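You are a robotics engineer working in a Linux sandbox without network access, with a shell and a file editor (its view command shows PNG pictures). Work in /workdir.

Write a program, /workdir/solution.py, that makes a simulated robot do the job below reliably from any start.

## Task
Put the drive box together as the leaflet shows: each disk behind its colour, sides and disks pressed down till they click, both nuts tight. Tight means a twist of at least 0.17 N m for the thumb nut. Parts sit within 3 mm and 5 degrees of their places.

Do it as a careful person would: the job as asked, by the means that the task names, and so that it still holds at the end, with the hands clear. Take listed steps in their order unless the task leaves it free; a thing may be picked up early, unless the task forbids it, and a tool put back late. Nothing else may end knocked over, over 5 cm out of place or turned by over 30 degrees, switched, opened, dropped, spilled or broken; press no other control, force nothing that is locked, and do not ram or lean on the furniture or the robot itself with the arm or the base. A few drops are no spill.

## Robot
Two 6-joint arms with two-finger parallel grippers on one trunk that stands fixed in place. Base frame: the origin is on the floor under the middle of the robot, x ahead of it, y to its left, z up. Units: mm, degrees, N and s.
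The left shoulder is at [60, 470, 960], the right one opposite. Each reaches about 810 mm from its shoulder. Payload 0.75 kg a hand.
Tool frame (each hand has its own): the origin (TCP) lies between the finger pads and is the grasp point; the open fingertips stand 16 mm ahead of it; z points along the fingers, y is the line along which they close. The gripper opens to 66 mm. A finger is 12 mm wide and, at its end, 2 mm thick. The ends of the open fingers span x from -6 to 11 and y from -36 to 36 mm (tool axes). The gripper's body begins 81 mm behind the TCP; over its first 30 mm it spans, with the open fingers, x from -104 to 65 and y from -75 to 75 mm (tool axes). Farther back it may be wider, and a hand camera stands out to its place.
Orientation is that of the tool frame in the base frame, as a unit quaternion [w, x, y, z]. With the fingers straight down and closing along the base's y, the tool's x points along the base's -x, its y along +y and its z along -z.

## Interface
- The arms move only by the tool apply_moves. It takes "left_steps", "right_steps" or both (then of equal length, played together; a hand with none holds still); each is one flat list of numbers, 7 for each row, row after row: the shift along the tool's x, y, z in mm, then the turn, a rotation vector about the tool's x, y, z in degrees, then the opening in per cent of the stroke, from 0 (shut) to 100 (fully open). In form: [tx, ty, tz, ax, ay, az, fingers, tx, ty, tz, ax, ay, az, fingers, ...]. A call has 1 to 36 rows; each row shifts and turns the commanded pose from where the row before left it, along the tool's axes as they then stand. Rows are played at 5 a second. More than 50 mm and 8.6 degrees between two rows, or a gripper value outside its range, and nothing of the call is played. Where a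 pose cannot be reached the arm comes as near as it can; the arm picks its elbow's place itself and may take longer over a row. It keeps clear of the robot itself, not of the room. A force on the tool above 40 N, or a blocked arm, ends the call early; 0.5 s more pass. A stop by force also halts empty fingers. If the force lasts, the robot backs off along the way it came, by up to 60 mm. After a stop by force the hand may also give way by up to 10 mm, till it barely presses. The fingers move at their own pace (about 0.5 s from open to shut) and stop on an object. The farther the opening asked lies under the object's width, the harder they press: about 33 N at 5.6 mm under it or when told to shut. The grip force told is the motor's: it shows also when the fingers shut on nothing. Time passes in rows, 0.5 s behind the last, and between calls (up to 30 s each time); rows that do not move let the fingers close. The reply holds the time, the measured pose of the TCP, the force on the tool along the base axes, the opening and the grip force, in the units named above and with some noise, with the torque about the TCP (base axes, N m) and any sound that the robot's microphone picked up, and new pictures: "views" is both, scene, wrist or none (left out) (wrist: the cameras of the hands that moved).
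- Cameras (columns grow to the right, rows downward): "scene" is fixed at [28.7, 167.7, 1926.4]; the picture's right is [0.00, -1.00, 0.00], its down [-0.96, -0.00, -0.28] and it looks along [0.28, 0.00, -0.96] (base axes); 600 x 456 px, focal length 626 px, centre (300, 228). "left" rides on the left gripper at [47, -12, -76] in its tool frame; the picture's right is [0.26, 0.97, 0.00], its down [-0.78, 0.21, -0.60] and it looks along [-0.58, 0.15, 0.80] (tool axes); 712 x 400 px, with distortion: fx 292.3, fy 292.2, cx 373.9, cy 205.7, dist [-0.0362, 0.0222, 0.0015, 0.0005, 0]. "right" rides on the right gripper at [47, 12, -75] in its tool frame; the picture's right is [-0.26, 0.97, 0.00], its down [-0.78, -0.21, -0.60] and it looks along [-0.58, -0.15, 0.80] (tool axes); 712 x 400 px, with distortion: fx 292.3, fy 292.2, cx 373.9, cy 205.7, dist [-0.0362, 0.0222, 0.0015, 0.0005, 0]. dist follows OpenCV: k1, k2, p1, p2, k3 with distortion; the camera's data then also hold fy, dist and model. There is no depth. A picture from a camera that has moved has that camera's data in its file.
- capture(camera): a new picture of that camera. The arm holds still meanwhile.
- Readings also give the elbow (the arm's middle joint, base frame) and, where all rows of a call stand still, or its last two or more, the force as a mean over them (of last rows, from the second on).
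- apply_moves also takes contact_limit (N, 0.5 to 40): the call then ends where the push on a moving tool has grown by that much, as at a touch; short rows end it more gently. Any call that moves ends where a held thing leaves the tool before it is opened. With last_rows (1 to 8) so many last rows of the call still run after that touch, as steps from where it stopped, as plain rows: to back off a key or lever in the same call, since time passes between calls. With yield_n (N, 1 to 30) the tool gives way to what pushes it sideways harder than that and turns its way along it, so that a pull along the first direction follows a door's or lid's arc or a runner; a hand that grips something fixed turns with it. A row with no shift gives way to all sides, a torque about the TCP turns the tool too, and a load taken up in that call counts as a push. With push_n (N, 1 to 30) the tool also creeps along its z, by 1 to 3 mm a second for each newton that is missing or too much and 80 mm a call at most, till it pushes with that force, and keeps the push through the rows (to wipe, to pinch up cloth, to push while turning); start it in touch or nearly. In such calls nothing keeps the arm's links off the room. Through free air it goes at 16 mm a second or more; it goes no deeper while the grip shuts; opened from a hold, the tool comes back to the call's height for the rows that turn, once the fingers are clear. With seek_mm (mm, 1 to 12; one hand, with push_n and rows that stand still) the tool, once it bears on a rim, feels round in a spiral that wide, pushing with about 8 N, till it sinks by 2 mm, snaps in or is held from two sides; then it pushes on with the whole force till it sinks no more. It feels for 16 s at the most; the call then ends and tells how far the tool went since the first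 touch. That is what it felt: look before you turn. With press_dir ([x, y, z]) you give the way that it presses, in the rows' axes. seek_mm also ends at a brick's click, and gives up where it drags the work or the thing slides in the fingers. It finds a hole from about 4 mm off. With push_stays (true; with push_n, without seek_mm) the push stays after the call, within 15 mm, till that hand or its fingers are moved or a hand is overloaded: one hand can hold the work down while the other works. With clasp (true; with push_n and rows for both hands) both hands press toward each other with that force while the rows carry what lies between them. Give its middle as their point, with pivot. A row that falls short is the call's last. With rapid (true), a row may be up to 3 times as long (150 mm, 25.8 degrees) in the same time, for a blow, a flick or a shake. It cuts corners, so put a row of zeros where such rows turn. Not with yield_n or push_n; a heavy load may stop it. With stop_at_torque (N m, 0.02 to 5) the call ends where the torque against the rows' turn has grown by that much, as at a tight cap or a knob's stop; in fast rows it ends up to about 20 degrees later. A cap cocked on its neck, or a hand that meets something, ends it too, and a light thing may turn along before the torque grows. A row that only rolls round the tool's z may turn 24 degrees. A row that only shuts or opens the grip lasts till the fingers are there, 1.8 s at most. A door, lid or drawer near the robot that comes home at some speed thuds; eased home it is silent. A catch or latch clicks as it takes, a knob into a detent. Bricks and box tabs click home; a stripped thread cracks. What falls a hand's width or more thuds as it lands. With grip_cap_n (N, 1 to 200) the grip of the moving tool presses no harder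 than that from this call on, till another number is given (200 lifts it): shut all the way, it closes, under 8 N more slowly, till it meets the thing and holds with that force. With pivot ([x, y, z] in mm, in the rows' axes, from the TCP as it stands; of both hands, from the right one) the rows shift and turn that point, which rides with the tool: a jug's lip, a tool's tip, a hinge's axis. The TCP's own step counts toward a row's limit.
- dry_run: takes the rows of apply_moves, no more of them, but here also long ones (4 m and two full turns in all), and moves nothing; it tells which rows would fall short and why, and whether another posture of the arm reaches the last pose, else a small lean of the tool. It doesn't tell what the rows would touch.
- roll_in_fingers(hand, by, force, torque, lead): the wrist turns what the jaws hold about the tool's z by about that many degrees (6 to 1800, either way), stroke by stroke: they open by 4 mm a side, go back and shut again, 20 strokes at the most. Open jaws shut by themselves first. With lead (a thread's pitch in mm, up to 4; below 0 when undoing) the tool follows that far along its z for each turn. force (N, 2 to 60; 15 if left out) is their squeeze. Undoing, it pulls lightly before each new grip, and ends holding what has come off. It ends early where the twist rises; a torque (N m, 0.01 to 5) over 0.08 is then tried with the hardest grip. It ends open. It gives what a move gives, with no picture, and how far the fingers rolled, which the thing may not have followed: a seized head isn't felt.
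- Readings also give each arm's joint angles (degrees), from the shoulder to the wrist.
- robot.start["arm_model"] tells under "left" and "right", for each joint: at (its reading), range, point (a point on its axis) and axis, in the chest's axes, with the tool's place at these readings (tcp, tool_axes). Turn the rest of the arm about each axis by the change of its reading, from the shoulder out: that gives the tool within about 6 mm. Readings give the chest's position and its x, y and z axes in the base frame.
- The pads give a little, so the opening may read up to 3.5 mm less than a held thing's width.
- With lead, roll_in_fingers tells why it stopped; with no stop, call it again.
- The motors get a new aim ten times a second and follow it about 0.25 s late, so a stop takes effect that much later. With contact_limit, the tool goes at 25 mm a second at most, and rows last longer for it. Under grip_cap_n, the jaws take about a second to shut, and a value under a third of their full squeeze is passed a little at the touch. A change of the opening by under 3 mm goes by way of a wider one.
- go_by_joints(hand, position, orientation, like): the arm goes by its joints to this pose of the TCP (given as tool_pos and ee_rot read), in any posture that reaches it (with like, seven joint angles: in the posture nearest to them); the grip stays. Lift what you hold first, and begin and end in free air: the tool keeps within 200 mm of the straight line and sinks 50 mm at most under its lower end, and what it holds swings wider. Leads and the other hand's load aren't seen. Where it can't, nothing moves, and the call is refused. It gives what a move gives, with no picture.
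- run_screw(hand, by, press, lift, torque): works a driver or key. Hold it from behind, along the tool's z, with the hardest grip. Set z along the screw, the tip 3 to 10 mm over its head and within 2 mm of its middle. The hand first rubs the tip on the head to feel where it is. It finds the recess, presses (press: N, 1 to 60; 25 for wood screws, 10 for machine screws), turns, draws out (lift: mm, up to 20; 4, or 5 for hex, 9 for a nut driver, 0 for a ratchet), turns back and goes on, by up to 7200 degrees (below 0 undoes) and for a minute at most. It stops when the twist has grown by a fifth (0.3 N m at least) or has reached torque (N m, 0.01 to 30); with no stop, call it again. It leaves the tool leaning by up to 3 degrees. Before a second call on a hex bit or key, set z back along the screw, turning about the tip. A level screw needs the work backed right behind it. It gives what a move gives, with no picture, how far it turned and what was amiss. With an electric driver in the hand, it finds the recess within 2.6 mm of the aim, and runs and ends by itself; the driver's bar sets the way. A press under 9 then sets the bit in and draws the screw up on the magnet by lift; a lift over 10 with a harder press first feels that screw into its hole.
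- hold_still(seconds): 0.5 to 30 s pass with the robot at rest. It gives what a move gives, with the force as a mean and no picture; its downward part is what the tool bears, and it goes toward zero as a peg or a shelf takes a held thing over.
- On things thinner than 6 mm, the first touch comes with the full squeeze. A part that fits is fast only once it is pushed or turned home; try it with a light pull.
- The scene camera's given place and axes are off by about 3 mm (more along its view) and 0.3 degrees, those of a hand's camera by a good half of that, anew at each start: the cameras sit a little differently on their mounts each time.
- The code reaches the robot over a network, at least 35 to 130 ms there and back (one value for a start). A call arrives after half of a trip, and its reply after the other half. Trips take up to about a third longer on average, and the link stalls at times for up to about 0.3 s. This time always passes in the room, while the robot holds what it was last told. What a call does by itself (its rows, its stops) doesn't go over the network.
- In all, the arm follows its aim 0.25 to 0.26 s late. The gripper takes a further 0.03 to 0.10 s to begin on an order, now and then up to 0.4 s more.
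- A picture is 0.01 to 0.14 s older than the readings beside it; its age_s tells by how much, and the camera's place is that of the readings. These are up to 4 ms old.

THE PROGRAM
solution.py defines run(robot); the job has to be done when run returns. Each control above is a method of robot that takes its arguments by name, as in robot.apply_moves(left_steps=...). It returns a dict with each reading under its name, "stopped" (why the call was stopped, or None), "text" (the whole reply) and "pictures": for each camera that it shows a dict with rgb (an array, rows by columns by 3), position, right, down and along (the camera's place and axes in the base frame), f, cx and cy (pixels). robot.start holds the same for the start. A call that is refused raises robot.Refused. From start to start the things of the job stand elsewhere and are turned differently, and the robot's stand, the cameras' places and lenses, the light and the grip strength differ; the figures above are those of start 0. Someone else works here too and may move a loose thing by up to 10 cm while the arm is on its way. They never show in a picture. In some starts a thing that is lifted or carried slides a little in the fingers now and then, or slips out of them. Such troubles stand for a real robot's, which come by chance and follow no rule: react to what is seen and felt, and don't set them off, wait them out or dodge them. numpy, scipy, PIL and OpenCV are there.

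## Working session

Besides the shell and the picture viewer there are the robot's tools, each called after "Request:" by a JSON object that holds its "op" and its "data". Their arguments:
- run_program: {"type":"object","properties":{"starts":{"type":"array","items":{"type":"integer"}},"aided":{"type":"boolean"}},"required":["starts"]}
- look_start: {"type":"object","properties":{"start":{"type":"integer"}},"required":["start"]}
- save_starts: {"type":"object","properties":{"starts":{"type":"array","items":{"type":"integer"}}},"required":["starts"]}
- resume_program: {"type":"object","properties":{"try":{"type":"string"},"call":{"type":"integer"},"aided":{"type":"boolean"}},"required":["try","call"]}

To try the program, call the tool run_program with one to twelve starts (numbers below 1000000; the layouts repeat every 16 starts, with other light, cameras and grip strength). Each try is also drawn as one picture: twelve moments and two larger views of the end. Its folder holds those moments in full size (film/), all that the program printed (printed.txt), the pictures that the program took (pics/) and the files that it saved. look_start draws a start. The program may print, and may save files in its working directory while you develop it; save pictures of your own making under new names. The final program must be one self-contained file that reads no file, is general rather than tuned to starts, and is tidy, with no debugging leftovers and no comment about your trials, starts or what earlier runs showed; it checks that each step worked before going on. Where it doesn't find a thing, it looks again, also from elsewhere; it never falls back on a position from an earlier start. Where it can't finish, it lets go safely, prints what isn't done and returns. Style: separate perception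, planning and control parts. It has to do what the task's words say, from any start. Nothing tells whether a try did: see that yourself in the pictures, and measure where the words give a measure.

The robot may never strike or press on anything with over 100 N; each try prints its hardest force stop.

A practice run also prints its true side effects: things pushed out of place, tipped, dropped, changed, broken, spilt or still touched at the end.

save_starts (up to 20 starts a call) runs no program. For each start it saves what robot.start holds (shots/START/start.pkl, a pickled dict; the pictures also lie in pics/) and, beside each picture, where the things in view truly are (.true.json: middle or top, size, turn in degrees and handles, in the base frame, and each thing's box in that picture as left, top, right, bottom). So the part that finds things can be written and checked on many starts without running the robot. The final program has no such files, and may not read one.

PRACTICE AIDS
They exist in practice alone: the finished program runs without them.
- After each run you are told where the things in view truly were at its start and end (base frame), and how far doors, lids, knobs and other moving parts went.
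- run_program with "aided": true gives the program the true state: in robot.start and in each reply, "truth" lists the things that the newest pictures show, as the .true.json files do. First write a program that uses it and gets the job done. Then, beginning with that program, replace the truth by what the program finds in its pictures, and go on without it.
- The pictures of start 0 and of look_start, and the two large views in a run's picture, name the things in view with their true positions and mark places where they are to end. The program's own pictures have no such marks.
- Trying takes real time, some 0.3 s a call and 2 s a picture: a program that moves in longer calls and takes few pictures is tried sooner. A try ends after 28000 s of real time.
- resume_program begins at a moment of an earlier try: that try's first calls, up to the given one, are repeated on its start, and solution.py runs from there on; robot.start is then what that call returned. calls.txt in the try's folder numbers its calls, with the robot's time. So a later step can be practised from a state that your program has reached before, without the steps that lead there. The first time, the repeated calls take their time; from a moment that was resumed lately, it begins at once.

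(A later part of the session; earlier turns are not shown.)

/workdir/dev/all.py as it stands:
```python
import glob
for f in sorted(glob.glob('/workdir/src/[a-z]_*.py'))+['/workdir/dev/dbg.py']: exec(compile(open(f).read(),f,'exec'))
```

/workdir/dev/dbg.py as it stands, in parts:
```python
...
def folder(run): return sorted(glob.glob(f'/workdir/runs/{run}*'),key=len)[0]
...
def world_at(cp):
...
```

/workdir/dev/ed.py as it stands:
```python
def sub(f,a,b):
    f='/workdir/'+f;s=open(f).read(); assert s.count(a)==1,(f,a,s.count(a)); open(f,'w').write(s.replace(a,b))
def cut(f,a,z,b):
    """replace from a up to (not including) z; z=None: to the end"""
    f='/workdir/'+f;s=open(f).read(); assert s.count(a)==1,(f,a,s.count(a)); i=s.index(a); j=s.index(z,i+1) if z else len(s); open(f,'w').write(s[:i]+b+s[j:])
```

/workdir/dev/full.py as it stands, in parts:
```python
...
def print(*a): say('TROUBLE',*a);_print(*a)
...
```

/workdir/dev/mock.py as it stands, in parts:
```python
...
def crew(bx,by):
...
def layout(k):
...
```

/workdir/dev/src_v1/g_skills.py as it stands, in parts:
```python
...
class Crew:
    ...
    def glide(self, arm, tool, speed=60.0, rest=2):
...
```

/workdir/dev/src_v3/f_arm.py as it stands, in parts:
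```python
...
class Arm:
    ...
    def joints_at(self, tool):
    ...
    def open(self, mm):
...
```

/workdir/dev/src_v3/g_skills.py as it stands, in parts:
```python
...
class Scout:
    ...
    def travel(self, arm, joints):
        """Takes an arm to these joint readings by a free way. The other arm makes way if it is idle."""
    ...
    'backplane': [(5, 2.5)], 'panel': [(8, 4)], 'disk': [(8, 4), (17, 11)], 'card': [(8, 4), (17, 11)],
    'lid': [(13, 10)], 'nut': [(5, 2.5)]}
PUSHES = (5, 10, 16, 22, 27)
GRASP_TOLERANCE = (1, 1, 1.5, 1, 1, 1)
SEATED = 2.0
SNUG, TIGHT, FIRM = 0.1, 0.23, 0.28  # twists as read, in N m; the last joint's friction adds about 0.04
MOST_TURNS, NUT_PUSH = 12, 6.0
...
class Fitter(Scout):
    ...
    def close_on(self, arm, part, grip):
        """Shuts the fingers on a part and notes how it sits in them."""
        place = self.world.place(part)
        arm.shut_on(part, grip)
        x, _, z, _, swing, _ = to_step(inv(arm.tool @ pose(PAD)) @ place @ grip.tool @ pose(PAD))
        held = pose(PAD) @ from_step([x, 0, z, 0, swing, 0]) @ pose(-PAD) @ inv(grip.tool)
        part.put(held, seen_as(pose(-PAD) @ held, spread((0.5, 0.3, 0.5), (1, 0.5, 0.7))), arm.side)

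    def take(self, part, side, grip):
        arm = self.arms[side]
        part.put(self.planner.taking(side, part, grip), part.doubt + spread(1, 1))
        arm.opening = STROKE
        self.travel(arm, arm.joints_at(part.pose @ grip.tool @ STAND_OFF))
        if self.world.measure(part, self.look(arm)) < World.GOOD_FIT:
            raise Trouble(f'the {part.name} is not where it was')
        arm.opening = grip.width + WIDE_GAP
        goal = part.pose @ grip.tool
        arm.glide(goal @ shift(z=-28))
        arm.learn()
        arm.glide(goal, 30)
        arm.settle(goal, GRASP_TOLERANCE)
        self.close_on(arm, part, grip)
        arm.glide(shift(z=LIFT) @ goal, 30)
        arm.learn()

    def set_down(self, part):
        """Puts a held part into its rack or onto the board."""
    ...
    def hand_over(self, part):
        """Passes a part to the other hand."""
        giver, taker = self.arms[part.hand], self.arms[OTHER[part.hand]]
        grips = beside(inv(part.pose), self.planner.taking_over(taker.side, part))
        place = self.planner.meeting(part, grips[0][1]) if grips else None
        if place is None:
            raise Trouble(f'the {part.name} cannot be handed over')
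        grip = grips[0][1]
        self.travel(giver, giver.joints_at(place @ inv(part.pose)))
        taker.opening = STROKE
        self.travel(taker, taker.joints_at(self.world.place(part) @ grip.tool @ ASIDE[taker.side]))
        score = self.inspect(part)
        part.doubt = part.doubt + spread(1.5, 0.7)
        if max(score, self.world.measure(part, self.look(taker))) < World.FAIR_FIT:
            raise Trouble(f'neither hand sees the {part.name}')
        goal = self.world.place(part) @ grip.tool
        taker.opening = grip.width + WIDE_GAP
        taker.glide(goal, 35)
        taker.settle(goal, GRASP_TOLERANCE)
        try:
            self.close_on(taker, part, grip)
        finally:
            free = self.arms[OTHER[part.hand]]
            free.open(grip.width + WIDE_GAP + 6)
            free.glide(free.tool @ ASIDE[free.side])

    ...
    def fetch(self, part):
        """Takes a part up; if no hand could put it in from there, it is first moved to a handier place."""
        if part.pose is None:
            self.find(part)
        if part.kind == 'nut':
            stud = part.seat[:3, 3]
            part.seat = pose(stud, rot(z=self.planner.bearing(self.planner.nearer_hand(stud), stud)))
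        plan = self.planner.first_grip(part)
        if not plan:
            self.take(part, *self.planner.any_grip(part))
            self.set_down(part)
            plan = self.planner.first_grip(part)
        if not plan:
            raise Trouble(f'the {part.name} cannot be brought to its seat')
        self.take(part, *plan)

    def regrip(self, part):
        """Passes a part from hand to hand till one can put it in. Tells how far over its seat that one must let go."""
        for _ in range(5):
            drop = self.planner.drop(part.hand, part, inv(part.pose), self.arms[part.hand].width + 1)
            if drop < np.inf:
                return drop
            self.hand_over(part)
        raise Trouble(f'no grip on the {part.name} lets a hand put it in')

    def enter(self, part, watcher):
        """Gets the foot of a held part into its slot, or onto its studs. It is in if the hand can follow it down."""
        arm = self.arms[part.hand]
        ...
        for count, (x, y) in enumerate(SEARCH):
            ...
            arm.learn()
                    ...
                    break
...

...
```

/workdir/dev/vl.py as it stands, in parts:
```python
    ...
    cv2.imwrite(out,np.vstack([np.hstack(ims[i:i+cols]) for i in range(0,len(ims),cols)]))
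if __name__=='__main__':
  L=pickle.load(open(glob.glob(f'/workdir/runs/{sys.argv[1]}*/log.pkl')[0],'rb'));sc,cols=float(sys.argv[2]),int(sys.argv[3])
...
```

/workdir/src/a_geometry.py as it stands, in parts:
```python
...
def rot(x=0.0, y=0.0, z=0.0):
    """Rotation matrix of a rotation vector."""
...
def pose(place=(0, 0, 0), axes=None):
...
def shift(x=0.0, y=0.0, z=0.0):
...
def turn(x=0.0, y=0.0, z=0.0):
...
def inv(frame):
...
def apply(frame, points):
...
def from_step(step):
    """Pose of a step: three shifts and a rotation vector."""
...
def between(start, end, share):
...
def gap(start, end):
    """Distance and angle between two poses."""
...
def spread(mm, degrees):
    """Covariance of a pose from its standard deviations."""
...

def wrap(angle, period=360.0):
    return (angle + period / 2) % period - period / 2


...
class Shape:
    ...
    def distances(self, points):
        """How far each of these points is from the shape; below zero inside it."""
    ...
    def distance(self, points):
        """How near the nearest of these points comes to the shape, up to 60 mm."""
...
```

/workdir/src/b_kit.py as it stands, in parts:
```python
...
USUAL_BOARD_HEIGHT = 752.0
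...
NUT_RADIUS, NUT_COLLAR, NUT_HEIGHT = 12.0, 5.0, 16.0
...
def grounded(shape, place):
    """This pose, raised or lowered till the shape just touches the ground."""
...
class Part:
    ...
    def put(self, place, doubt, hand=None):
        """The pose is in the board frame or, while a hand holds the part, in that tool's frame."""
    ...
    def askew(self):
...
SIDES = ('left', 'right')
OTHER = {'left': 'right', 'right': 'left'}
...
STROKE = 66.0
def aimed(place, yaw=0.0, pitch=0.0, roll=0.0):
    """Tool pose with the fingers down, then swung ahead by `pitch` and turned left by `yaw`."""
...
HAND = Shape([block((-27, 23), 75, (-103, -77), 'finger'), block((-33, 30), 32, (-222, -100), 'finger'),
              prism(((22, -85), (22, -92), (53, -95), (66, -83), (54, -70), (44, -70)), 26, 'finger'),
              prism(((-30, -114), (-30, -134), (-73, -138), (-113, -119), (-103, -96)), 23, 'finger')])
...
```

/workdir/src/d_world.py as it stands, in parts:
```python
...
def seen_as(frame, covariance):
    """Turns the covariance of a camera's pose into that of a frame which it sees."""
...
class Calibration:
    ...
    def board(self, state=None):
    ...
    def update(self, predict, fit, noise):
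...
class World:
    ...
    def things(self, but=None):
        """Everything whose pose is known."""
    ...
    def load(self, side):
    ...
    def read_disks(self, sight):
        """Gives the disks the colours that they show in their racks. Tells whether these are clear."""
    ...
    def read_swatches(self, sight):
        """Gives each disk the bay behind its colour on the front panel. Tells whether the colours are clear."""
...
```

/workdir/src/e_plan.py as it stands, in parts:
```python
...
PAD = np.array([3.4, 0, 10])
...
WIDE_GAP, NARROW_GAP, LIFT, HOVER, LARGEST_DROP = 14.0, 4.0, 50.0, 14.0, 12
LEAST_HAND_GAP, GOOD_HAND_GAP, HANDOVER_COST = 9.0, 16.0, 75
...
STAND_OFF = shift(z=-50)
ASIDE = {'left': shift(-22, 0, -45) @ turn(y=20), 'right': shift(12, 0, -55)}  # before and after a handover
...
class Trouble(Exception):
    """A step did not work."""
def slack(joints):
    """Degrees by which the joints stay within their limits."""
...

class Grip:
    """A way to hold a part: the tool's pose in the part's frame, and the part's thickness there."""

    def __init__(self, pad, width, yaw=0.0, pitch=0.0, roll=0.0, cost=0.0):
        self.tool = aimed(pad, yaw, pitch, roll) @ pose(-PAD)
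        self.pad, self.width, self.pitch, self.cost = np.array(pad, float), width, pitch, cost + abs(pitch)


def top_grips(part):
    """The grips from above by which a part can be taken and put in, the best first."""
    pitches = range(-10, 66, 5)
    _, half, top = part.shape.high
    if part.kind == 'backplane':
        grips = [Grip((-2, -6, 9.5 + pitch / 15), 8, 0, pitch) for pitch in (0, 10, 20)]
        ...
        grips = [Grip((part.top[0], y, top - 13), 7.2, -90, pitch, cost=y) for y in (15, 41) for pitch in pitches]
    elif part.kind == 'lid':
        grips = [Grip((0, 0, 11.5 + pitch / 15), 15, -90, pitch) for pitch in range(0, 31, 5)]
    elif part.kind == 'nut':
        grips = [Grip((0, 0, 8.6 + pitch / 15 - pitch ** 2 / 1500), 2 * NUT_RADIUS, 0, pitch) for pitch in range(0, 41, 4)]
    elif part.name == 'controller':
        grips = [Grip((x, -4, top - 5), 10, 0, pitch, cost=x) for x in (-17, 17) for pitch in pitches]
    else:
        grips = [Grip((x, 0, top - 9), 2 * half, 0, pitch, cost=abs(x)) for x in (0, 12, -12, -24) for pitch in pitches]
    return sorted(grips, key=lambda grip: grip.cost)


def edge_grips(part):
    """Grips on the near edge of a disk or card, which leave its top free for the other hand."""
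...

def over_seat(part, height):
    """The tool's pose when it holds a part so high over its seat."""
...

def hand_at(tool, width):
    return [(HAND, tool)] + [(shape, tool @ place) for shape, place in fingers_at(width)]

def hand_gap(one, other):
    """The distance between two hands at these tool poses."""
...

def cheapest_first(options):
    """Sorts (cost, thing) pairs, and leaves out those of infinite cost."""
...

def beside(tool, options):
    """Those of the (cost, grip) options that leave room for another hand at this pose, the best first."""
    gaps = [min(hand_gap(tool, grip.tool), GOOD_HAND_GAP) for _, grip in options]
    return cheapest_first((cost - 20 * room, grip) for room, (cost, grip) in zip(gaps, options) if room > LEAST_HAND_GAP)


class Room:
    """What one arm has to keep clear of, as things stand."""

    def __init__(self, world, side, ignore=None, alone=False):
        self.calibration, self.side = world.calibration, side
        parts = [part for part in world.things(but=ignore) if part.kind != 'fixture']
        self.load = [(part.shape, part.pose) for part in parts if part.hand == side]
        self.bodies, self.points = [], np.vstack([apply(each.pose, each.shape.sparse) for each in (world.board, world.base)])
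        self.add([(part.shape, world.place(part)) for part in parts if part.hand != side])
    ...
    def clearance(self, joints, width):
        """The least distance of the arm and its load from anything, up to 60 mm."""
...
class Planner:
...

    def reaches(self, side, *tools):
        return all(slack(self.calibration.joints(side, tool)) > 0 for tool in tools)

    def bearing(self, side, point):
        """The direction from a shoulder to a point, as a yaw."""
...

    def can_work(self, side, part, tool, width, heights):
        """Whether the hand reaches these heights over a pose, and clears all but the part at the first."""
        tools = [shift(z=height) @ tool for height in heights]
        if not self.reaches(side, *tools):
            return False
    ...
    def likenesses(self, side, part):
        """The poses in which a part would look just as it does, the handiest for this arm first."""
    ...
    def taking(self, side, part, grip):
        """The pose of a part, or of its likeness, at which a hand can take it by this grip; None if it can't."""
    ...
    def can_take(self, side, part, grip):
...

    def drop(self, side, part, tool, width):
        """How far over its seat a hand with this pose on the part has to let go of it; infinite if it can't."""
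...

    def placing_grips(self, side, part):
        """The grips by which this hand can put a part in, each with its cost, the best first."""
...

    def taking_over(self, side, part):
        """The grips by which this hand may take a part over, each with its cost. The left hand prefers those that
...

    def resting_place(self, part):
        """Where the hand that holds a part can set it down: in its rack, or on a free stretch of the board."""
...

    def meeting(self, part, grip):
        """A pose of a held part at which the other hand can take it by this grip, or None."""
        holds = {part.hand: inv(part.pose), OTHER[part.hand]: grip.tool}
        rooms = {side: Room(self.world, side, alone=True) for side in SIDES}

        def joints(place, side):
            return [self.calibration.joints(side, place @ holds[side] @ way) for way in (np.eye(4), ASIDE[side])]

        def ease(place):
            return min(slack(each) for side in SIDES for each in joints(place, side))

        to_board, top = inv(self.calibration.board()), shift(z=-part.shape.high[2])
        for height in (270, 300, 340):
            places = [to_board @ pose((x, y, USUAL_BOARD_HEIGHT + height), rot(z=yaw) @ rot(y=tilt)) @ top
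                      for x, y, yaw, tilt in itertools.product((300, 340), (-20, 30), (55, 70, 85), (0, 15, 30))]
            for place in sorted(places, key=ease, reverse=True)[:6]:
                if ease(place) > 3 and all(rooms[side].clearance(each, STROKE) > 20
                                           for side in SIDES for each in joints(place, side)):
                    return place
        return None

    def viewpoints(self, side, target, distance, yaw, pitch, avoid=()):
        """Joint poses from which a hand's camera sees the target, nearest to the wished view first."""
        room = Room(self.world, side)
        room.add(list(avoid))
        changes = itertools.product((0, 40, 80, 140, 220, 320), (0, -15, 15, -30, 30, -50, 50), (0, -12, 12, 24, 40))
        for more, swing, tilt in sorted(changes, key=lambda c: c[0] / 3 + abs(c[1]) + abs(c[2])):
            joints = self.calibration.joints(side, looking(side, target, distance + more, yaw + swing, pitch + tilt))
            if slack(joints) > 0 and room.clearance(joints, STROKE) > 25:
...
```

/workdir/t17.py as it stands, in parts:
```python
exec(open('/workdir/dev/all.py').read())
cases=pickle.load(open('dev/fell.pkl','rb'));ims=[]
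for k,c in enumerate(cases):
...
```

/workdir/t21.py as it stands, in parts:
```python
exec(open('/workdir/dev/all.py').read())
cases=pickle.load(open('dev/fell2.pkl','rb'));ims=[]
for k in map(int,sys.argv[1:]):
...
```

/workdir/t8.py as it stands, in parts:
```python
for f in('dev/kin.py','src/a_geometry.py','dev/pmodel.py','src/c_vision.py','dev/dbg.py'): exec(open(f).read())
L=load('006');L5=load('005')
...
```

```bash
cd /workdir && cp -r src dev/src_v4 && cat > /tmp/ed1.py <<'E'
exec(open('/workdir/dev/ed.py').read())
P='src/e_plan.py'
cut(P,'class Grip:','def top_grips','''class Grip:
    """A way to hold a part that is so wide there. `tool` is the tool's pose in the part's frame as the fingers shut,
    and `hold` its pose once the part hangs in them; they differ if the fingers meet the part askew."""

    def __init__(self, pad, width, yaw=0.0, pitch=0.0, cost=0.0, skew=0.0, edge=None):
        self.pad, self.width, self.pitch, self.cost = np.array(pad, float), width, pitch, cost + abs(pitch)
        self.rough = edge is not None
        at_pad = (edge if self.rough else np.eye(4)) @ aimed(pad, yaw, pitch)
        self.tool, self.hold = at_pad @ turn(x=skew) @ pose(-PAD), at_pad @ pose(-PAD)


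''')
cut(P,'def over_seat','def hand_at','''def rim_grips(part, skews):
    """Grips all round the rim of a flat part."""
    plate = part.shape.solids[0].corners
    size = np.ptp(plate, axis=0)
    thin, *wide = np.eye(3)[np.argsort(size)]
    under_pad = np.array(list(itertools.product((-5, 0, 5), np.arange(-20, 20, 0.25), (-14, -5))))
    grips = []
    for outward, across, share in itertools.product((*wide, *-np.array(wide)), (thin, -thin), (0, -0.7, 0.7)):
        along = np.cross(across, outward)
        edge = pose(plate.min(0) + size / 2 * (1 + outward + share * along), np.c_[along, across, outward])
        inside = under_pad[part.shape.distances(apply(edge, under_pad)) < 0, 1]
        for pitch, skew in itertools.product((0, -40, 40), skews):
            width = np.ptp(inside) + 0.1 * abs(skew)
            grips.append(Grip((0, (inside.min() + inside.max()) / 2, -9), width, 0, pitch,
                              30 * abs(share) + 4 * abs(skew) - abs(pitch) / 2, skew, edge))
    return grips


def odd_grips(side, part, skews=(0,)):
    """Grips from all sides, for a part that has fallen. On a nut, the two hands' fingers stand crosswise."""
    if part.kind != 'nut':
        return rim_grips(part, skews)
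    return [Grip((0, 0, 6 if abs(pitch) > 125 else 10.3), 2 * NUT_RADIUS, yaw, pitch, -abs(pitch))
            for pitch in range(-165, 181, 15) for yaw in ((0, 180) if side == 'left' else (90, -90))]


def over_seat(part, height):
    """The tool's pose when it holds a part so high over its seat."""
    return shift(z=height) @ part.seat @ inv(part.pose)


''')
cut(P,'def hand_gap','def cheapest_first','''def hand_gap(one, other, width=20):
    """The distance between two hands at these tool poses."""
    hands = hand_at(one, width), hand_at(other, width)
    clouds = [np.vstack([apply(place, shape.sparse) for shape, place in hand]) for hand in hands]
    return min(shape.distance(apply(inv(place), cloud))
               for hand, cloud in zip(hands, clouds[::-1]) for shape, place in hand)


''')
cut(P,'def beside','class Room','''def beside(tool, options):
    """Those of the (cost, grip) options that leave room for another hand at this pose, the best first."""
    gaps = [min(hand_gap(tool, grip.tool, grip.width + WIDE_GAP), GOOD_HAND_GAP) for _, grip in options]
    return cheapest_first((cost - 20 * room, grip)
                          for room, (cost, grip) in zip(gaps, options) if room > LEAST_HAND_GAP)


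def aside(side, tool, other):
    """Where a hand stands before and after a handover in which it and the other hand have these poses."""
    return max((tool @ way for way in (ASIDE[side], STAND_OFF)),
               key=lambda away: min(hand_gap(between(tool, away, share), other, 38) for share in (0.15, 0.5)))


''')
cut(P,'    def reaches','    def bearing','''    def reaches(self, side, *tools, leeway=0):
        return all(slack(self.calibration.joints(side, tool)) > -leeway for tool in tools)

''')
sub(P,'''tool, width, heights):''','''tool, width, heights, leeway=0):''')
sub(P,'''        if not self.reaches(side, *tools):''','''        if not self.reaches(side, *tools, leeway=leeway):''')
cut(P,"        if part.kind == 'nut':\n            return [pose(place","        if part.kind == 'lid':",'''        if part.kind == 'nut':
            x, y, z = part.pose[:3, 2]
            if abs(z) > 0.95:
                return [pose(place, rot(z=bearing + more) @ rot(y=180 * (z < 0)))
                        for more in (0, 25, -25, 50, -50, 90, -90)]
            lying = pose(place, rot(z=np.degrees(np.arctan2(y, x))) @ rot(y=tilt(part.pose)))
            return [lying @ turn(z=quarter) for quarter in (0, 90, 180, 270)]
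''')
cut(P,'    def drop','    def placing_grips','''    def drop(self, side, part, tool, width, leeway=0):
        """How far over its seat a hand with this pose on the part has to let go of it; infinite if it can't."""
        for height in range(0, LARGEST_DROP + 2 * leeway + 1, 2):
            if self.can_work(side, part, part.seat @ tool, width + NARROW_GAP, (height, part.rim + HOVER), leeway):
                return height
        return np.inf

''')
cut(P,'    def taking_over','    def resting_place','''    def passing_grips(self, part):
        """The grips from which the right hand can pass a part on to be put in, each with its cost."""
        if part.slotted:
            return cheapest_first((4 * abs(grip.pitch - 85) + grip.pad[2], grip) for grip in edge_grips(part))
        return self.leading_to(self.placing_grips('left', part), 'right', part)

    @staticmethod
    def leading_to(options, side, part):
        """The odd grips of this hand that leave room for the best of the other hand's options."""
        odd = [(1500 + grip.cost, grip) for grip in odd_grips(side, part)]
        return [option for _, best in options[:1] for option in beside(best.tool, odd)]

    def taking_over(self, side, part):
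        """Lists of (cost, grip) by which this hand may take a part over. The first leads straight to the part's seat;
        with the others, this hand only holds the part while the other one takes a better grip."""
        if side == 'left':
            yield self.placing_grips(side, part)
            yield [(1000 + grip.cost, grip) for grip in top_grips(part) if part.slotted and grip.pitch <= 0 < grip.pad[0]]
            yield self.leading_to(self.passing_grips(part), side, part)
        else:
            yield self.passing_grips(part)
            yield self.leading_to(self.placing_grips('left', part), side, part)
        yield [(2000 + grip.cost, grip) for grip in odd_grips(side, part)]

    def handover(self, part):
        """The grip by which the other hand is to take a held part over, and the part's pose for that."""
        for options in self.taking_over(OTHER[part.hand], part):
            for _, grip in beside(inv(part.pose), options)[:4]:
                place = self.meeting(part, grip)
                if place is not None:
                    return grip, place
        raise Trouble(f'the {part.name} cannot be handed over')

    def first_grip(self, part):
        """The hand and the grip for taking a part up: one that can also put it in, or else hand it over well."""
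        direct = cheapest_first((cost, (side, grip)) for side in SIDES for cost, grip in self.placing_grips(side, part)
                                if self.can_take(side, part, grip))
        if direct and direct[0][0] < HANDOVER_COST:
            return direct[0][1]
        options = sum(itertools.islice(self.taking_over('left', part), 2), [])
        indirect = cheapest_first((cost, ('right', grip)) for grip in edge_grips(part)
                                  if self.can_take('right', part, grip) for cost, _ in beside(grip.tool, options)[:1])
        return (indirect + direct)[0][1] if indirect + direct else None

    def moving_grip(self, part):
        """A hand and a grip by which a loose part that stands upright can be moved to a better place, or None."""
        for side, grip in itertools.product(SIDES, top_grips(part)):
            if not part.latches and not part.slotted and self.can_take(side, part, grip):
                return side, grip
        return None

    def odd_grip(self, part):
        """A hand and a grip for taking up a part that has fallen: from as high up and with as few handovers as may be."""
        rated = []
        for side in SIDES:
            following = next(self.taking_over(OTHER[side], part))[:12]
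            for grip in top_grips(part) * (part.kind != 'nut') + odd_grips(side, part, (0, -18, 18, -32, 32)):
                place = self.taking(side, part, grip)
                if place is not None:
                    handovers = 1 + (side == 'left') + 2 * (not beside(grip.hold, following))
                    rated.append((grip.cost - tilt(place @ grip.tool) + 40 * handovers, (side, grip)))
        if not rated:
            raise Trouble(f'the {part.name} lies so that no hand can take it')
        return cheapest_first(rated)[0][1]

''')
cut(P,'    def meeting','    def viewpoints','''    def meeting(self, part, grip):
        """A pose of a held part at which the other hand can take it by this grip, or None."""
        holds = {part.hand: inv(part.pose), OTHER[part.hand]: grip.tool}
        tools = [(side, tool) for side, hold in holds.items() for tool in (hold, aside(side, hold, holds[OTHER[side]]))]
        rooms = {side: Room(self.world, side, alone=True) for side in SIDES}

        def ease(place):
            return min(slack(self.calibration.joints(side, place @ tool)) for side, tool in tools)

        def clear(place):
            return all(rooms[side].clearance(self.calibration.joints(side, place @ tool), STROKE) > 20
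                       for side, tool in tools)

        facing = Rotation.align_vectors([(0, 1, 0)], [holds['right'][:3, 2] - holds['left'][:3, 2]])[0].as_matrix()
        between_hands = pose(-(apply(holds['left'], PAD) + apply(holds['right'], PAD)) / 2)
        upright = [turn(z=yaw) @ turn(y=lean) @ shift(z=-part.shape.high[2]) for yaw in (55, 70, 85) for lean in (0, 15, 30)]
        anyhow = [turn(z=yaw) @ turn(y=roll) @ pose(axes=facing) @ between_hands
                  for yaw in (-20, 0, 20) for roll in range(0, 360, 20)]
        to_board = inv(self.calibration.board())
        for attitudes, height in itertools.product((upright, anyhow), (270, 300, 340)):
            places = [to_board @ shift(x, y, USUAL_BOARD_HEIGHT + height) @ attitude
                      for x in (300, 340) for y in (-20, 30) for attitude in attitudes]
            for place in sorted(places, key=ease, reverse=True)[:6]:
                if ease(place) > 3 and clear(place):
                    return place
        return None

''')
sub(P,'''        for more, swing, tilt in sorted(changes''','''        for more, swing, nod in sorted(changes''')
sub(P,'''yaw + swing, pitch + tilt))''','''yaw + swing, pitch + nod))''')
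sub('src/a_geometry.py','''def wrap(''','''def tilt(frame):
    """The angle between a frame's z axis and the vertical."""
    return np.degrees(np.arccos(np.clip(frame[2, 2], -1, 1)))


def wrap(''')

G='src/g_skills.py'
sub(G,"'nut': [(5, 2.5)]}","'nut': [(5, 1), (8, 3)]}")
cut(G,"        held = pose(PAD) @ from_step","    def take(",'''        held = pose(PAD) @ from_step([x, 0, z, 0, swing, 0]) @ pose(-PAD) @ inv(grip.hold)
        doubt = spread((2, 0.7, 2), (4, 5, 2)) if grip.rough else spread((0.5, 0.3, 0.5), (1, 0.5, 0.7))
        part.put(held, seen_as(pose(-PAD) @ held, doubt), arm.side)

''')
cut(G,"        grips = beside(inv(part.pose)","        self.travel(giver","        grip, place = self.planner.handover(part)\n")
sub(G,"taker.joints_at(self.world.place(part) @ grip.tool @ ASIDE[taker.side]))","taker.joints_at(aside(taker.side, self.world.place(part) @ grip.tool, giver.tool)))")
sub(G,"free.glide(free.tool @ ASIDE[free.side])","free.glide(aside(free.side, free.tool, self.world.tool(part.hand)))")
cut(G,"        plan = self.planner.first_grip(part)\n        if not plan:\n            self.take(","    def enter",'''        plan = self.planner.first_grip(part)
        move = None if plan else self.planner.moving_grip(part)
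        if move:
            self.take(part, *move)
            self.set_down(part)
            plan = self.planner.first_grip(part)
        self.take(part, *plan or self.planner.odd_grip(part))

    def regrip(self, part):
        """Passes a part from hand to hand till one can put it in. Tells how far over its seat that one must let go."""
        for _ in range(MOST_HANDOVERS + 1):
            for leeway in (0, 2):
                drop = self.planner.drop(part.hand, part, inv(part.pose), self.arms[part.hand].width + 1, leeway)
                if drop < np.inf:
                    return drop
            self.hand_over(part)
        raise Trouble(f'no grip on the {part.name} lets a hand put it in')

''')
sub(G,"SEATED = 2.0\n","SEATED, MOST_HANDOVERS = 2.0, 4\n")
E
python3 /tmp/ed1.py && python3 t19.py; cat t2.py
```

```text
exec(open('dev/mock.py').read())
for k in map(int,sys.argv[2:]):
    c=layout(k);W=c.world;c.get_ready();W.read_disks(None);print('==',k,W.calibration.state[:2]);t=time.time()
    for i in range(13):
        if i==3: W.read_swatches(None)
        p=CUR[0]=W.parts[i];STAT['low']=[]
        if i<int(sys.argv[1]): p.put(p.seat,p.doubt);c.link.clicks+=p.latches;continue
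        try: c.install(p)
        except Trouble as e: print(p.name,'TROUBLE',e);p.put(p.seat,p.doubt)
        if p.kind=='nut': s,g,a,b=c.planner.turning(p);print(p.name,s,g.pitch,a-b)
        if STAT['low']: print(p.name,STAT['low'][:3])
    print(STAT['calls'],STAT['rows']/5,round(time.time()-t));STAT.update(rows=0,calls=0)Traceback (most recent call last):
  File "/workdir/t19.py", line 12, in <module>
    s=OTHER[s];g=beside(g.tool,P.taking_over(s,p))[0][1];chain+=f'{s[0]}{g.pitch}/{g.pad[0]:.0f}'
                 ~~~~~~^^^^^^^^^^^^^^^^^^^^^^^^^^^
  File "/workdir/src/e_plan.py", line 147, in beside
    gaps = [min(hand_gap(tool, grip.tool, grip.width + WIDE_GAP), GOOD_HAND_GAP) for _, grip in options]
                                                                                     ^^^^^^^
ValueError: too many values to unpack (expected 2)
```

```bash
cd /workdir && cat > t19.py <<'E'
exec(open('dev/mock.py').read())
def chain(c,p,s,g):
    P=c.planner;out=f'{s[0]}{g.pitch}{"~%d"%g.cost*g.rough}';was=p.pose
    p.put(inv(g.hold),p.doubt,s)
    try:
        for _ in range(6):
            if min(P.drop(s,p,inv(p.pose),g.width,l) for l in (0,2))<np.inf: break
            h=inv(p.pose);g,pl=P.handover(p);s=OTHER[s]
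            a=''.join('AS'[int(np.allclose(aside(x,u,v),u@STAND_OFF))] for x,u,v in ((s,g.tool,h),(OTHER[s],h,g.tool)))
            out+=f' {s[0]}{g.pitch}{"~"*g.rough}(t{tilt(pl):.0f} g{hand_gap(h,g.tool,g.width):.0f} {a})';p.put(inv(g.hold),p.doubt,s)
        else: out+=' ENDLESS'
    except Trouble as e: out+=' '+str(e)
    p.put(was,p.doubt);return out,s,g
if __name__=='__main__':
  rng=np.random.default_rng(0)
  for k in (0,1,2,5,8,9,11,13):
    c=layout(k);W=c.world;W.read_disks(None);P=c.planner;out=[];t=time.time()
    for i in range(10):
        if i==3: W.read_swatches(None)
        p=W.parts[i]
        if p.slotted:
            o,s,g=chain(c,p,*P.first_grip(p))
            d=[P.drop(s,p,g.tool@from_step(rng.normal(size=6)*(1,.2,1,.3,1,.3)),g.width,2) for _ in range(10)]
            out.append(f'{o} d{P.drop(s,p,g.tool,g.width)} i{np.isinf(d).sum()}')
        p.put(p.seat,p.doubt)
    print(k,round(time.time()-t),' | '.join(out))
E
python3 t19.py
```

```text
0 15 l35 d0 i0 | l10 d0 i0 | r50 l0(t30 g18 AA) d0 i0 | l20 d0 i0 | l0 d0 i0 | l10 d0 i0 | l20 d6 i0
1 30 r50 l0(t30 g18 AA) d0 i0 | l40 d2 i0 | r50 l0(t30 g18 AA) d0 i0 | r50 l0(t30 g18 AA) d0 i0 | l20 d0 i0 | r40 l-10(t15 g17 AA) d0 i0 | r60 l5(t30 g17 AA) d12 i0
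2 27 r50 l0(t30 g18 AA) d0 i0 | r50 l0(t30 g18 AA) d0 i0 | r50 l0(t30 g18 AA) d0 i0 | r50 l0(t30 g10 AA) d0 i3 | l30 d4 i0 | r40 l-10(t15 g17 AA) d0 i0 | r70 l15(t30 g17 AA) d12 i0
5 29 r50 l0(t30 g10 AA) d0 i0 | r50 l0(t30 g18 AA) r85(t15 g31 AA) l5(t15 g24 AA) d0 i0 | r50 l0(t30 g18 AA) r85(t15 g31 AA) l10(t15 g24 AA) d0 i0 | r50 l0(t30 g18 AA) r85(t15 g31 AA) l15(t30 g26 AA) d0 i0 | l45 d8 i0 | r65 l0(t30 g17 AA) d6 i0 | r80 l30(t30 g14 AA) d10 i0
8 20 r50 l0(t30 g18 AA) d0 i0 | l50 d10 i0 | r50 l0(t30 g10 AA) d0 i0 | r50 l0(t30 g18 AA) r85(t15 g31 AA) l5(t15 g24 AA) d0 i0 | l20 d0 i0 | l45 d4 i0 | r70 l15(t30 g17 AA) d12 i0
9 21 r50 l0(t30 g18 AA) d0 i0 | l35 d2 i0 | r50 l0(t30 g18 AA) d0 i0 | r50 l0(t30 g18 AA) d0 i0 | l10 d0 i0 | l35 d2 i0 | r60 l5(t30 g17 AA) d12 i0
11 24 r50 l0(t30 g18 AA) d0 i0 | l30 d0 i0 | r50 l0(t30 g18 AA) d0 i0 | r50 l0(t30 g18 AA) d0 i0 | l5 d0 i0 | l35 d2 i0 | r40 l-10(t15 g17 AA) d4 i2
13 19 l50 d4 i0 | l20 d0 i0 | r50 l0(t30 g18 AA) d0 i0 | l35 d2 i0 | l0 d0 i0 | l10 d0 i0 | r45 l-5(t30 g17 AA) d8 i0
```

```bash
cd /workdir && cat > t23.py <<'E'
__name__='x';exec(open('t19.py').read())
rng=np.random.default_rng(0)
for k,n in ((2,6),(11,9)):
    c=layout(k);W=c.world;W.read_disks(None);P=c.planner
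    for i in range(n):
        if i==3: W.read_swatches(None)
        p=W.parts[i];p.put(p.seat,p.doubt)
    p=W.parts[n];o,s,g=chain(c,p,*P.first_grip(p));print(o,g.pad)
    for h in (0,10,p.rim,p.rim+HOVER): 
        q=W.calibration.joints(s,shift(z=h)@p.seat@g.tool);print(h,q,slack(q),Room(W,s,ignore=p,alone=True).clearance(q,g.width+4))
E
python3 t23.py
```

```text
r50 l0(t30 g10 AA) [ 0.  0. 97.]
0 [-41.75  46.32  53.     0.    80.67 -41.75] 19.677965026387923 5.365476841926817
10 [-41.75  45.9   51.86   0.    82.24 -41.75] 20.100410048979583 9.32006034406014
101 [-41.75  46.64  33.03   0.   100.33 -41.75] 7.028640732794329 60.0
115.0 [-41.75  48.4   26.95   0.   104.65 -41.75] 0.9512799695151841 60.0
r40 l-10(t15 g17 AA) [12.  0. 91.]
0 [-49.33  46.8   53.    -7.58  86.79 -48.47] 19.201130616479503 0.45108014424456044
10 [-49.33  46.35  51.9   -7.57  88.32 -48.67] 19.646961796360088 3.5292377702591224
102 [-49.33  46.79  33.43  -7.88 106.19 -51.1 ] 7.431371175367019 60.0
116.0 [-49.33  48.43  27.61  -8.07 110.33 -51.72] 1.6099649546289925 60.0
```

```bash
cd /workdir && python3 - <<'E'
exec(open('/workdir/dev/ed.py').read())
P='src/e_plan.py'
cut(P,'    def drop','    def placing_grips','''    def drop(self, side, part, tool, width, leeway=0):
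        """How far over its seat a hand with this pose on the part has to let go of it; infinite if it can't.
        `leeway` eases the margins, for a grip that has come out a little off the plan."""
        hover = part.rim + HOVER - 2 * leeway
        for height in range(0, LARGEST_DROP + 2 * leeway + 1, 2):
            if self.can_work(side, part, part.seat @ tool, width + NARROW_GAP, (height, hover), leeway):
                return height
        return np.inf

''')
E
cat > t24.py <<'E'
__name__='x';exec(open('t19.py').read())
C=pickle.load(open('dev/fell.pkl','rb'))+pickle.load(open('dev/fell2.pkl','rb'))
rng=np.random.default_rng(0)
for k in eval(sys.argv[1]):
    cs=C[k];w,_=world_at(f"{folder(cs['run'])}/cp_{cs['call']}.pkl")
    c=crew(0,0);c.world.__dict__.update(calibration=w.calibration,parts=w.parts);W=c.world;c.planner=P=Planner(W)
    p=[p for p in W.parts if p.name==cs['name']][0]
    T=[t for t in cs['truth'] if p.kind!='nut' or min(np.linalg.norm(apply(inv(cs['B']),t['centre'])-(-130,y,8)) for y in (-175,-245))>3]
    if not T: continue
    t=T[0];mid=apply(inv(cs['B']),t['centre']);mid[2]=t['centre'][2]-752
    if mid[2]<-20: continue
    def cost(R):
        pl=pose(mid,R)@pose(-p.shape.middle);z=apply(pl,p.shape.corners)[:,2]
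        pen=sum(min(o.shape.distance(apply(inv(o.pose)@pl,p.shape.sparse)),0)+min(p.shape.distance(apply(inv(pl)@o.pose,o.shape.sparse)),0) for o in W.things(but=p))
        return abs(np.ptp(z)-np.ptp(t['foot_top_z']))-pen+(gap(pl,p.rack)[1]/100 if p.rack is not None else rng.random()),pl
    _,pl=min((cost(rot(z=a)@rot(y=t['tilt'])@rot(z=b)) for a in t['yaw']+np.arange(0,360,90) for b in range(0,360,90)),key=lambda x:x[0])
    if p.kind=='nut': pl=grounded(p.shape,pl)
    p.put(pl,p.doubt);t0=time.time()
    for o in W.parts:
        if o is not p and (p.kind=='nut' and o.kind!='nut' or p.slotted and o.kind in('panel','backplane')): o.put(o.seat,o.doubt)
    if p.kind=='nut': p.seat=pose(p.seat[:3,3],rot(z=P.bearing('left',p.seat[:3,3])))
    try:
        plan=P.first_grip(p);how='first'
        if not plan and P.moving_grip(p): print(k,p.name,'move',t['tilt']);continue
        if not plan: plan=P.odd_grip(p);how='odd'
        tl=P.taking(plan[0],p,plan[1])@plan[1].tool
        o=f'{how} steep{180-tilt(tl):.0f} '+chain(c,p,*plan)[0]
    except Trouble as e: o='NONE'
    print(k,p.name,mid.round(),t['tilt'],f'{time.time()-t0:.0f}s',o,flush=True)
E
(python3 t24.py 'range(0,47,2)' > /tmp/a.txt 2>&1 & python3 t24.py 'range(1,47,2)' > /tmp/b.txt 2>&1; wait); cat /tmp/a.txt /tmp/b.txt | sort -n
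```

```text
0 left nut [ -88. -240.    8.] 180 2s odd steep0 r180 l0(t90 g6 SS)
1 controller [ -59. -147.   23.] 86 1s NONE
2 backplane [-119.   -4.   16.] 0 0s first steep0 l0
3 left nut [-145. -159.    8.] 0 3s NONE
4 blue disk [  83. -211.   64.] 12 2s first steep37 l25
5 front panel [  4. 271.   6.] 89 2s NONE
6 left nut [-160. -197.    8.] 180 1s odd steep0 r180 l0(t30 g6 SS)
7 green disk [  79. -286.   53.] 0 6s first steep50 r50 l0(t30 g18 AA) r85(t15 g31 AA) l5(t15 g24 AA)
8 front panel [  0. 172.  54.] 14 2s NONE
9 left nut [-146. -232.    8.] 0 0s first steep16 l16
10 fan [  47. -240.   29.] 90 5s NONE
11 backplane [-120.    0.   12.] 0 0s first steep0 l0
12 left nut [-110. -157.    8.] 0 3s NONE
13 left nut [-137. -191.   11.] 90 1s NONE
14 controller [ -45. -200.   42.] 29 1s first steep29 l5
15 front panel [ -5. 203.  55.] 1 1s first steep1 l0
16 left nut [-140. -190.    8.] 0 0s first steep4 l4
17 fan [ -40. -286.   50.] 0 2s first steep50 r50
18 rear panel [ -5. 175.  77.] 26 4s odd steep55 l-40~41 r0~(t109 g55 AS) l0(t90 g60 AA)
19 left nut [ -95. -198.    8.] 180 1s odd steep0 r180 l0(t30 g6 SS)
20 fan [ -46. -362.    4.] 100 4s NONE
21 backplane [-111.   -3.   16.] 7 0s first steep7 l0
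23 fan [ -96. -285.   47.] 107 8s odd steep17 r0~0 l15(t51 g35 SS)
24 backplane [-118.   -7.   16.] 7 0s first steep7 l0
25 left nut [-114. -241.    8.] 0 0s first steep32 l32
26 controller [  37. -207.   24.] 79 1s NONE
27 front panel [  4. 220.  32.] 110 1s NONE
28 left nut [-106. -188.    8.] 0 0s first steep4 l4
29 filter [  43. -238.   33.] 90 7s odd steep0 r0~0 l-10(t51 g26 SS)
30 backplane [-118.   -4.   16.] 7 0s first steep7 l0
31 left nut [-118. -211.    8.] 180 1s odd steep0 r180 l0(t90 g6 SS)
32 red disk [ 152. -223.   39.] 117 5s odd steep29 r-40~92 l0(t77 g56 AA)
33 backplane [-119.   -3.   16.] 0 0s first steep0 l0
34 left nut [-112. -152.    8.] 0 0s first steep0 l0
35 green disk [  88. -249.   54.] 51 7s odd steep33 r0~72 l0~(t50 g23 AA) r85(t0 g40 AA) l0(t15 g24 AA)
36 left nut [-106. -213.    8.] 180 1s odd steep0 r180 l0(t30 g6 SS)
37 yellow disk [  74. -198.   52.] 56 3s NONE
38 left nut [-142. -183.    8.] 0 0s first steep4 l4
39 yellow disk [  89. -202.   27.] 90 3s NONE
40 rear panel [ -5. 172.  71.] 25 0s first steep27 l10
41 left nut [-122. -191.   11.] 90 1s odd steep0 r-90 l4(t30 g4 SS)
42 left nut [-107. -241.    8.] 0 0s first steep36 l36
44 yellow disk [  80. -138.   59.] 30 6s odd steep34 l40~169 r0~(t50 g37 AS) l0(t50 g35 SS)
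45 left nut [ -91. -166.    8.] 180 1s odd steep0 r180 l0(t30 g6 SS)
46 left nut [-120. -193.    8.] 0 0s first steep0 l0
```

```bash
cd /workdir && python3 - <<'E'
s=open('t24.py').read()
s=s.replace("    except Trouble as e: o='NONE'\n","""    except Trouble as e:
        o='NONE';best=[]
        for side in SIDES:
            room=Room(W,side,ignore=p,alone=True)
            for g in top_grips(p)+odd_grips(side,p,(0,-18,18,-32,32,-45,45)):
                for pl in P.likenesses(side,p):
                    tl=pl@g.tool;q=W.calibration.joints(side,tl);sl=min(slack(W.calibration.joints(side,x)) for x in (tl,shift(z=LIFT)@tl,tl@STAND_OFF))
                    if sl<-15: continue
                    v=[sl,apply(tl,HAND.corners)[:,2].min()-22,room.clearance(q,g.width+14)-2,room.clearance(q,g.width)-2,room.clearance(W.calibration.joints(side,tl@STAND_OFF),66)-2]
                    best.append((np.minimum(v,0).sum(),f'{side[0]} c{g.cost:.0f} st{180-tilt(tl):.0f} {np.round(v).astype(int)}'))
        o+=str([b[1] for b in sorted(best,reverse=True)[:3]])
""")
open('t24.py','w').write(s)
E
(python3 t24.py '1,3,5,8,10,12' > /tmp/a.txt 2>&1 & python3 t24.py '13,20,26,27,37,39' > /tmp/b.txt 2>&1; wait); cat /tmp/a.txt /tmp/b.txt | sort -n
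```

```text
1 controller [ -59. -147.   23.] 86 6s NONE['r c221 st48 [ 5  6  7 12 11]', 'r c180 st45 [ 5  4  2  6 11]', 'l c221 st48 [18  6  7 12 11]']
3 left nut [-145. -159.    8.] 0 7s NONE['r c4 st4 [ 2 63  0 -2 34]', 'l c0 st0 [25 67  1 -2 35]', 'l c4 st4 [26 63  1 -2 34]']
5 front panel [  4. 271.   6.] 89 5s NONE['l c200 st44 [13 -7 -7 -6 11]', 'l c221 st44 [12 -7 -6 -6  3]', 'l c221 st44 [18 -6 -8 -6 12]']
8 front panel [  0. 172.  54.] 14 6s NONE['l c200 st52 [11 12 -2  3 21]', 'l c200 st52 [12 35 -2  3 21]', 'l c149 st46 [19 83 -3 -2 28]']
10 fan [  47. -240.   29.] 90 7s NONE['r c221 st45 [15 15  8 10 16]', 'r c221 st45 [ 7 15  2  5 15]', 'r c201 st45 [ 5 15  1  4 15]']
12 left nut [-110. -157.    8.] 0 8s NONE['l c0 st0 [26 67  1 -2 27]', 'r c0 st45 [17  9  1 -2 25]', 'l c4 st4 [26 63  1 -2 19]']
13 left nut [-137. -191.   11.] 90 3s NONE['r c0 st45 [19 11 -1 -1 16]', 'r c0 st45 [19 11 -1 -1 16]', 'r c0 st30 [24 34 -2 -1 36]']
20 fan [ -46. -362.    4.] 100 7s NONE['r c221 st38 [27  9 -7 -3 18]', 'r c221 st38 [26 11 -7 -3 19]', 'r c180 st35 [12 17 -6 -5 11]']
26 controller [  37. -207.   24.] 79 6s NONE['l c221 st39 [ 2 27 -1  1  7]', 'r c221 st39 [-8 27 -1  1  7]', 'l c221 st39 [ 2 28 -6 -6 20]']
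27 front panel [  4. 220.  32.] 110 5s NONE['l c221 st35 [ 6 25  3  6 21]', 'l c221 st35 [ 6 22  3  7 19]', 'l c149 st60 [ 9  0  3  3 26]']
37 yellow disk [  74. -198.   52.] 56 9s NONE['r c221 st27 [12 91  2  1 14]', 'r c169 st37 [ 3 72 -1 -1 14]', 'r c169 st37 [ 5 68 -4 -7 13]']
39 yellow disk [  89. -202.   27.] 90 7s NONE['r c221 st45 [13 13 -3 -3  6]', 'r c221 st45 [-5 13 -4 -4  5]', 'r c200 st45 [11 13 -5 -2 -9]']
```

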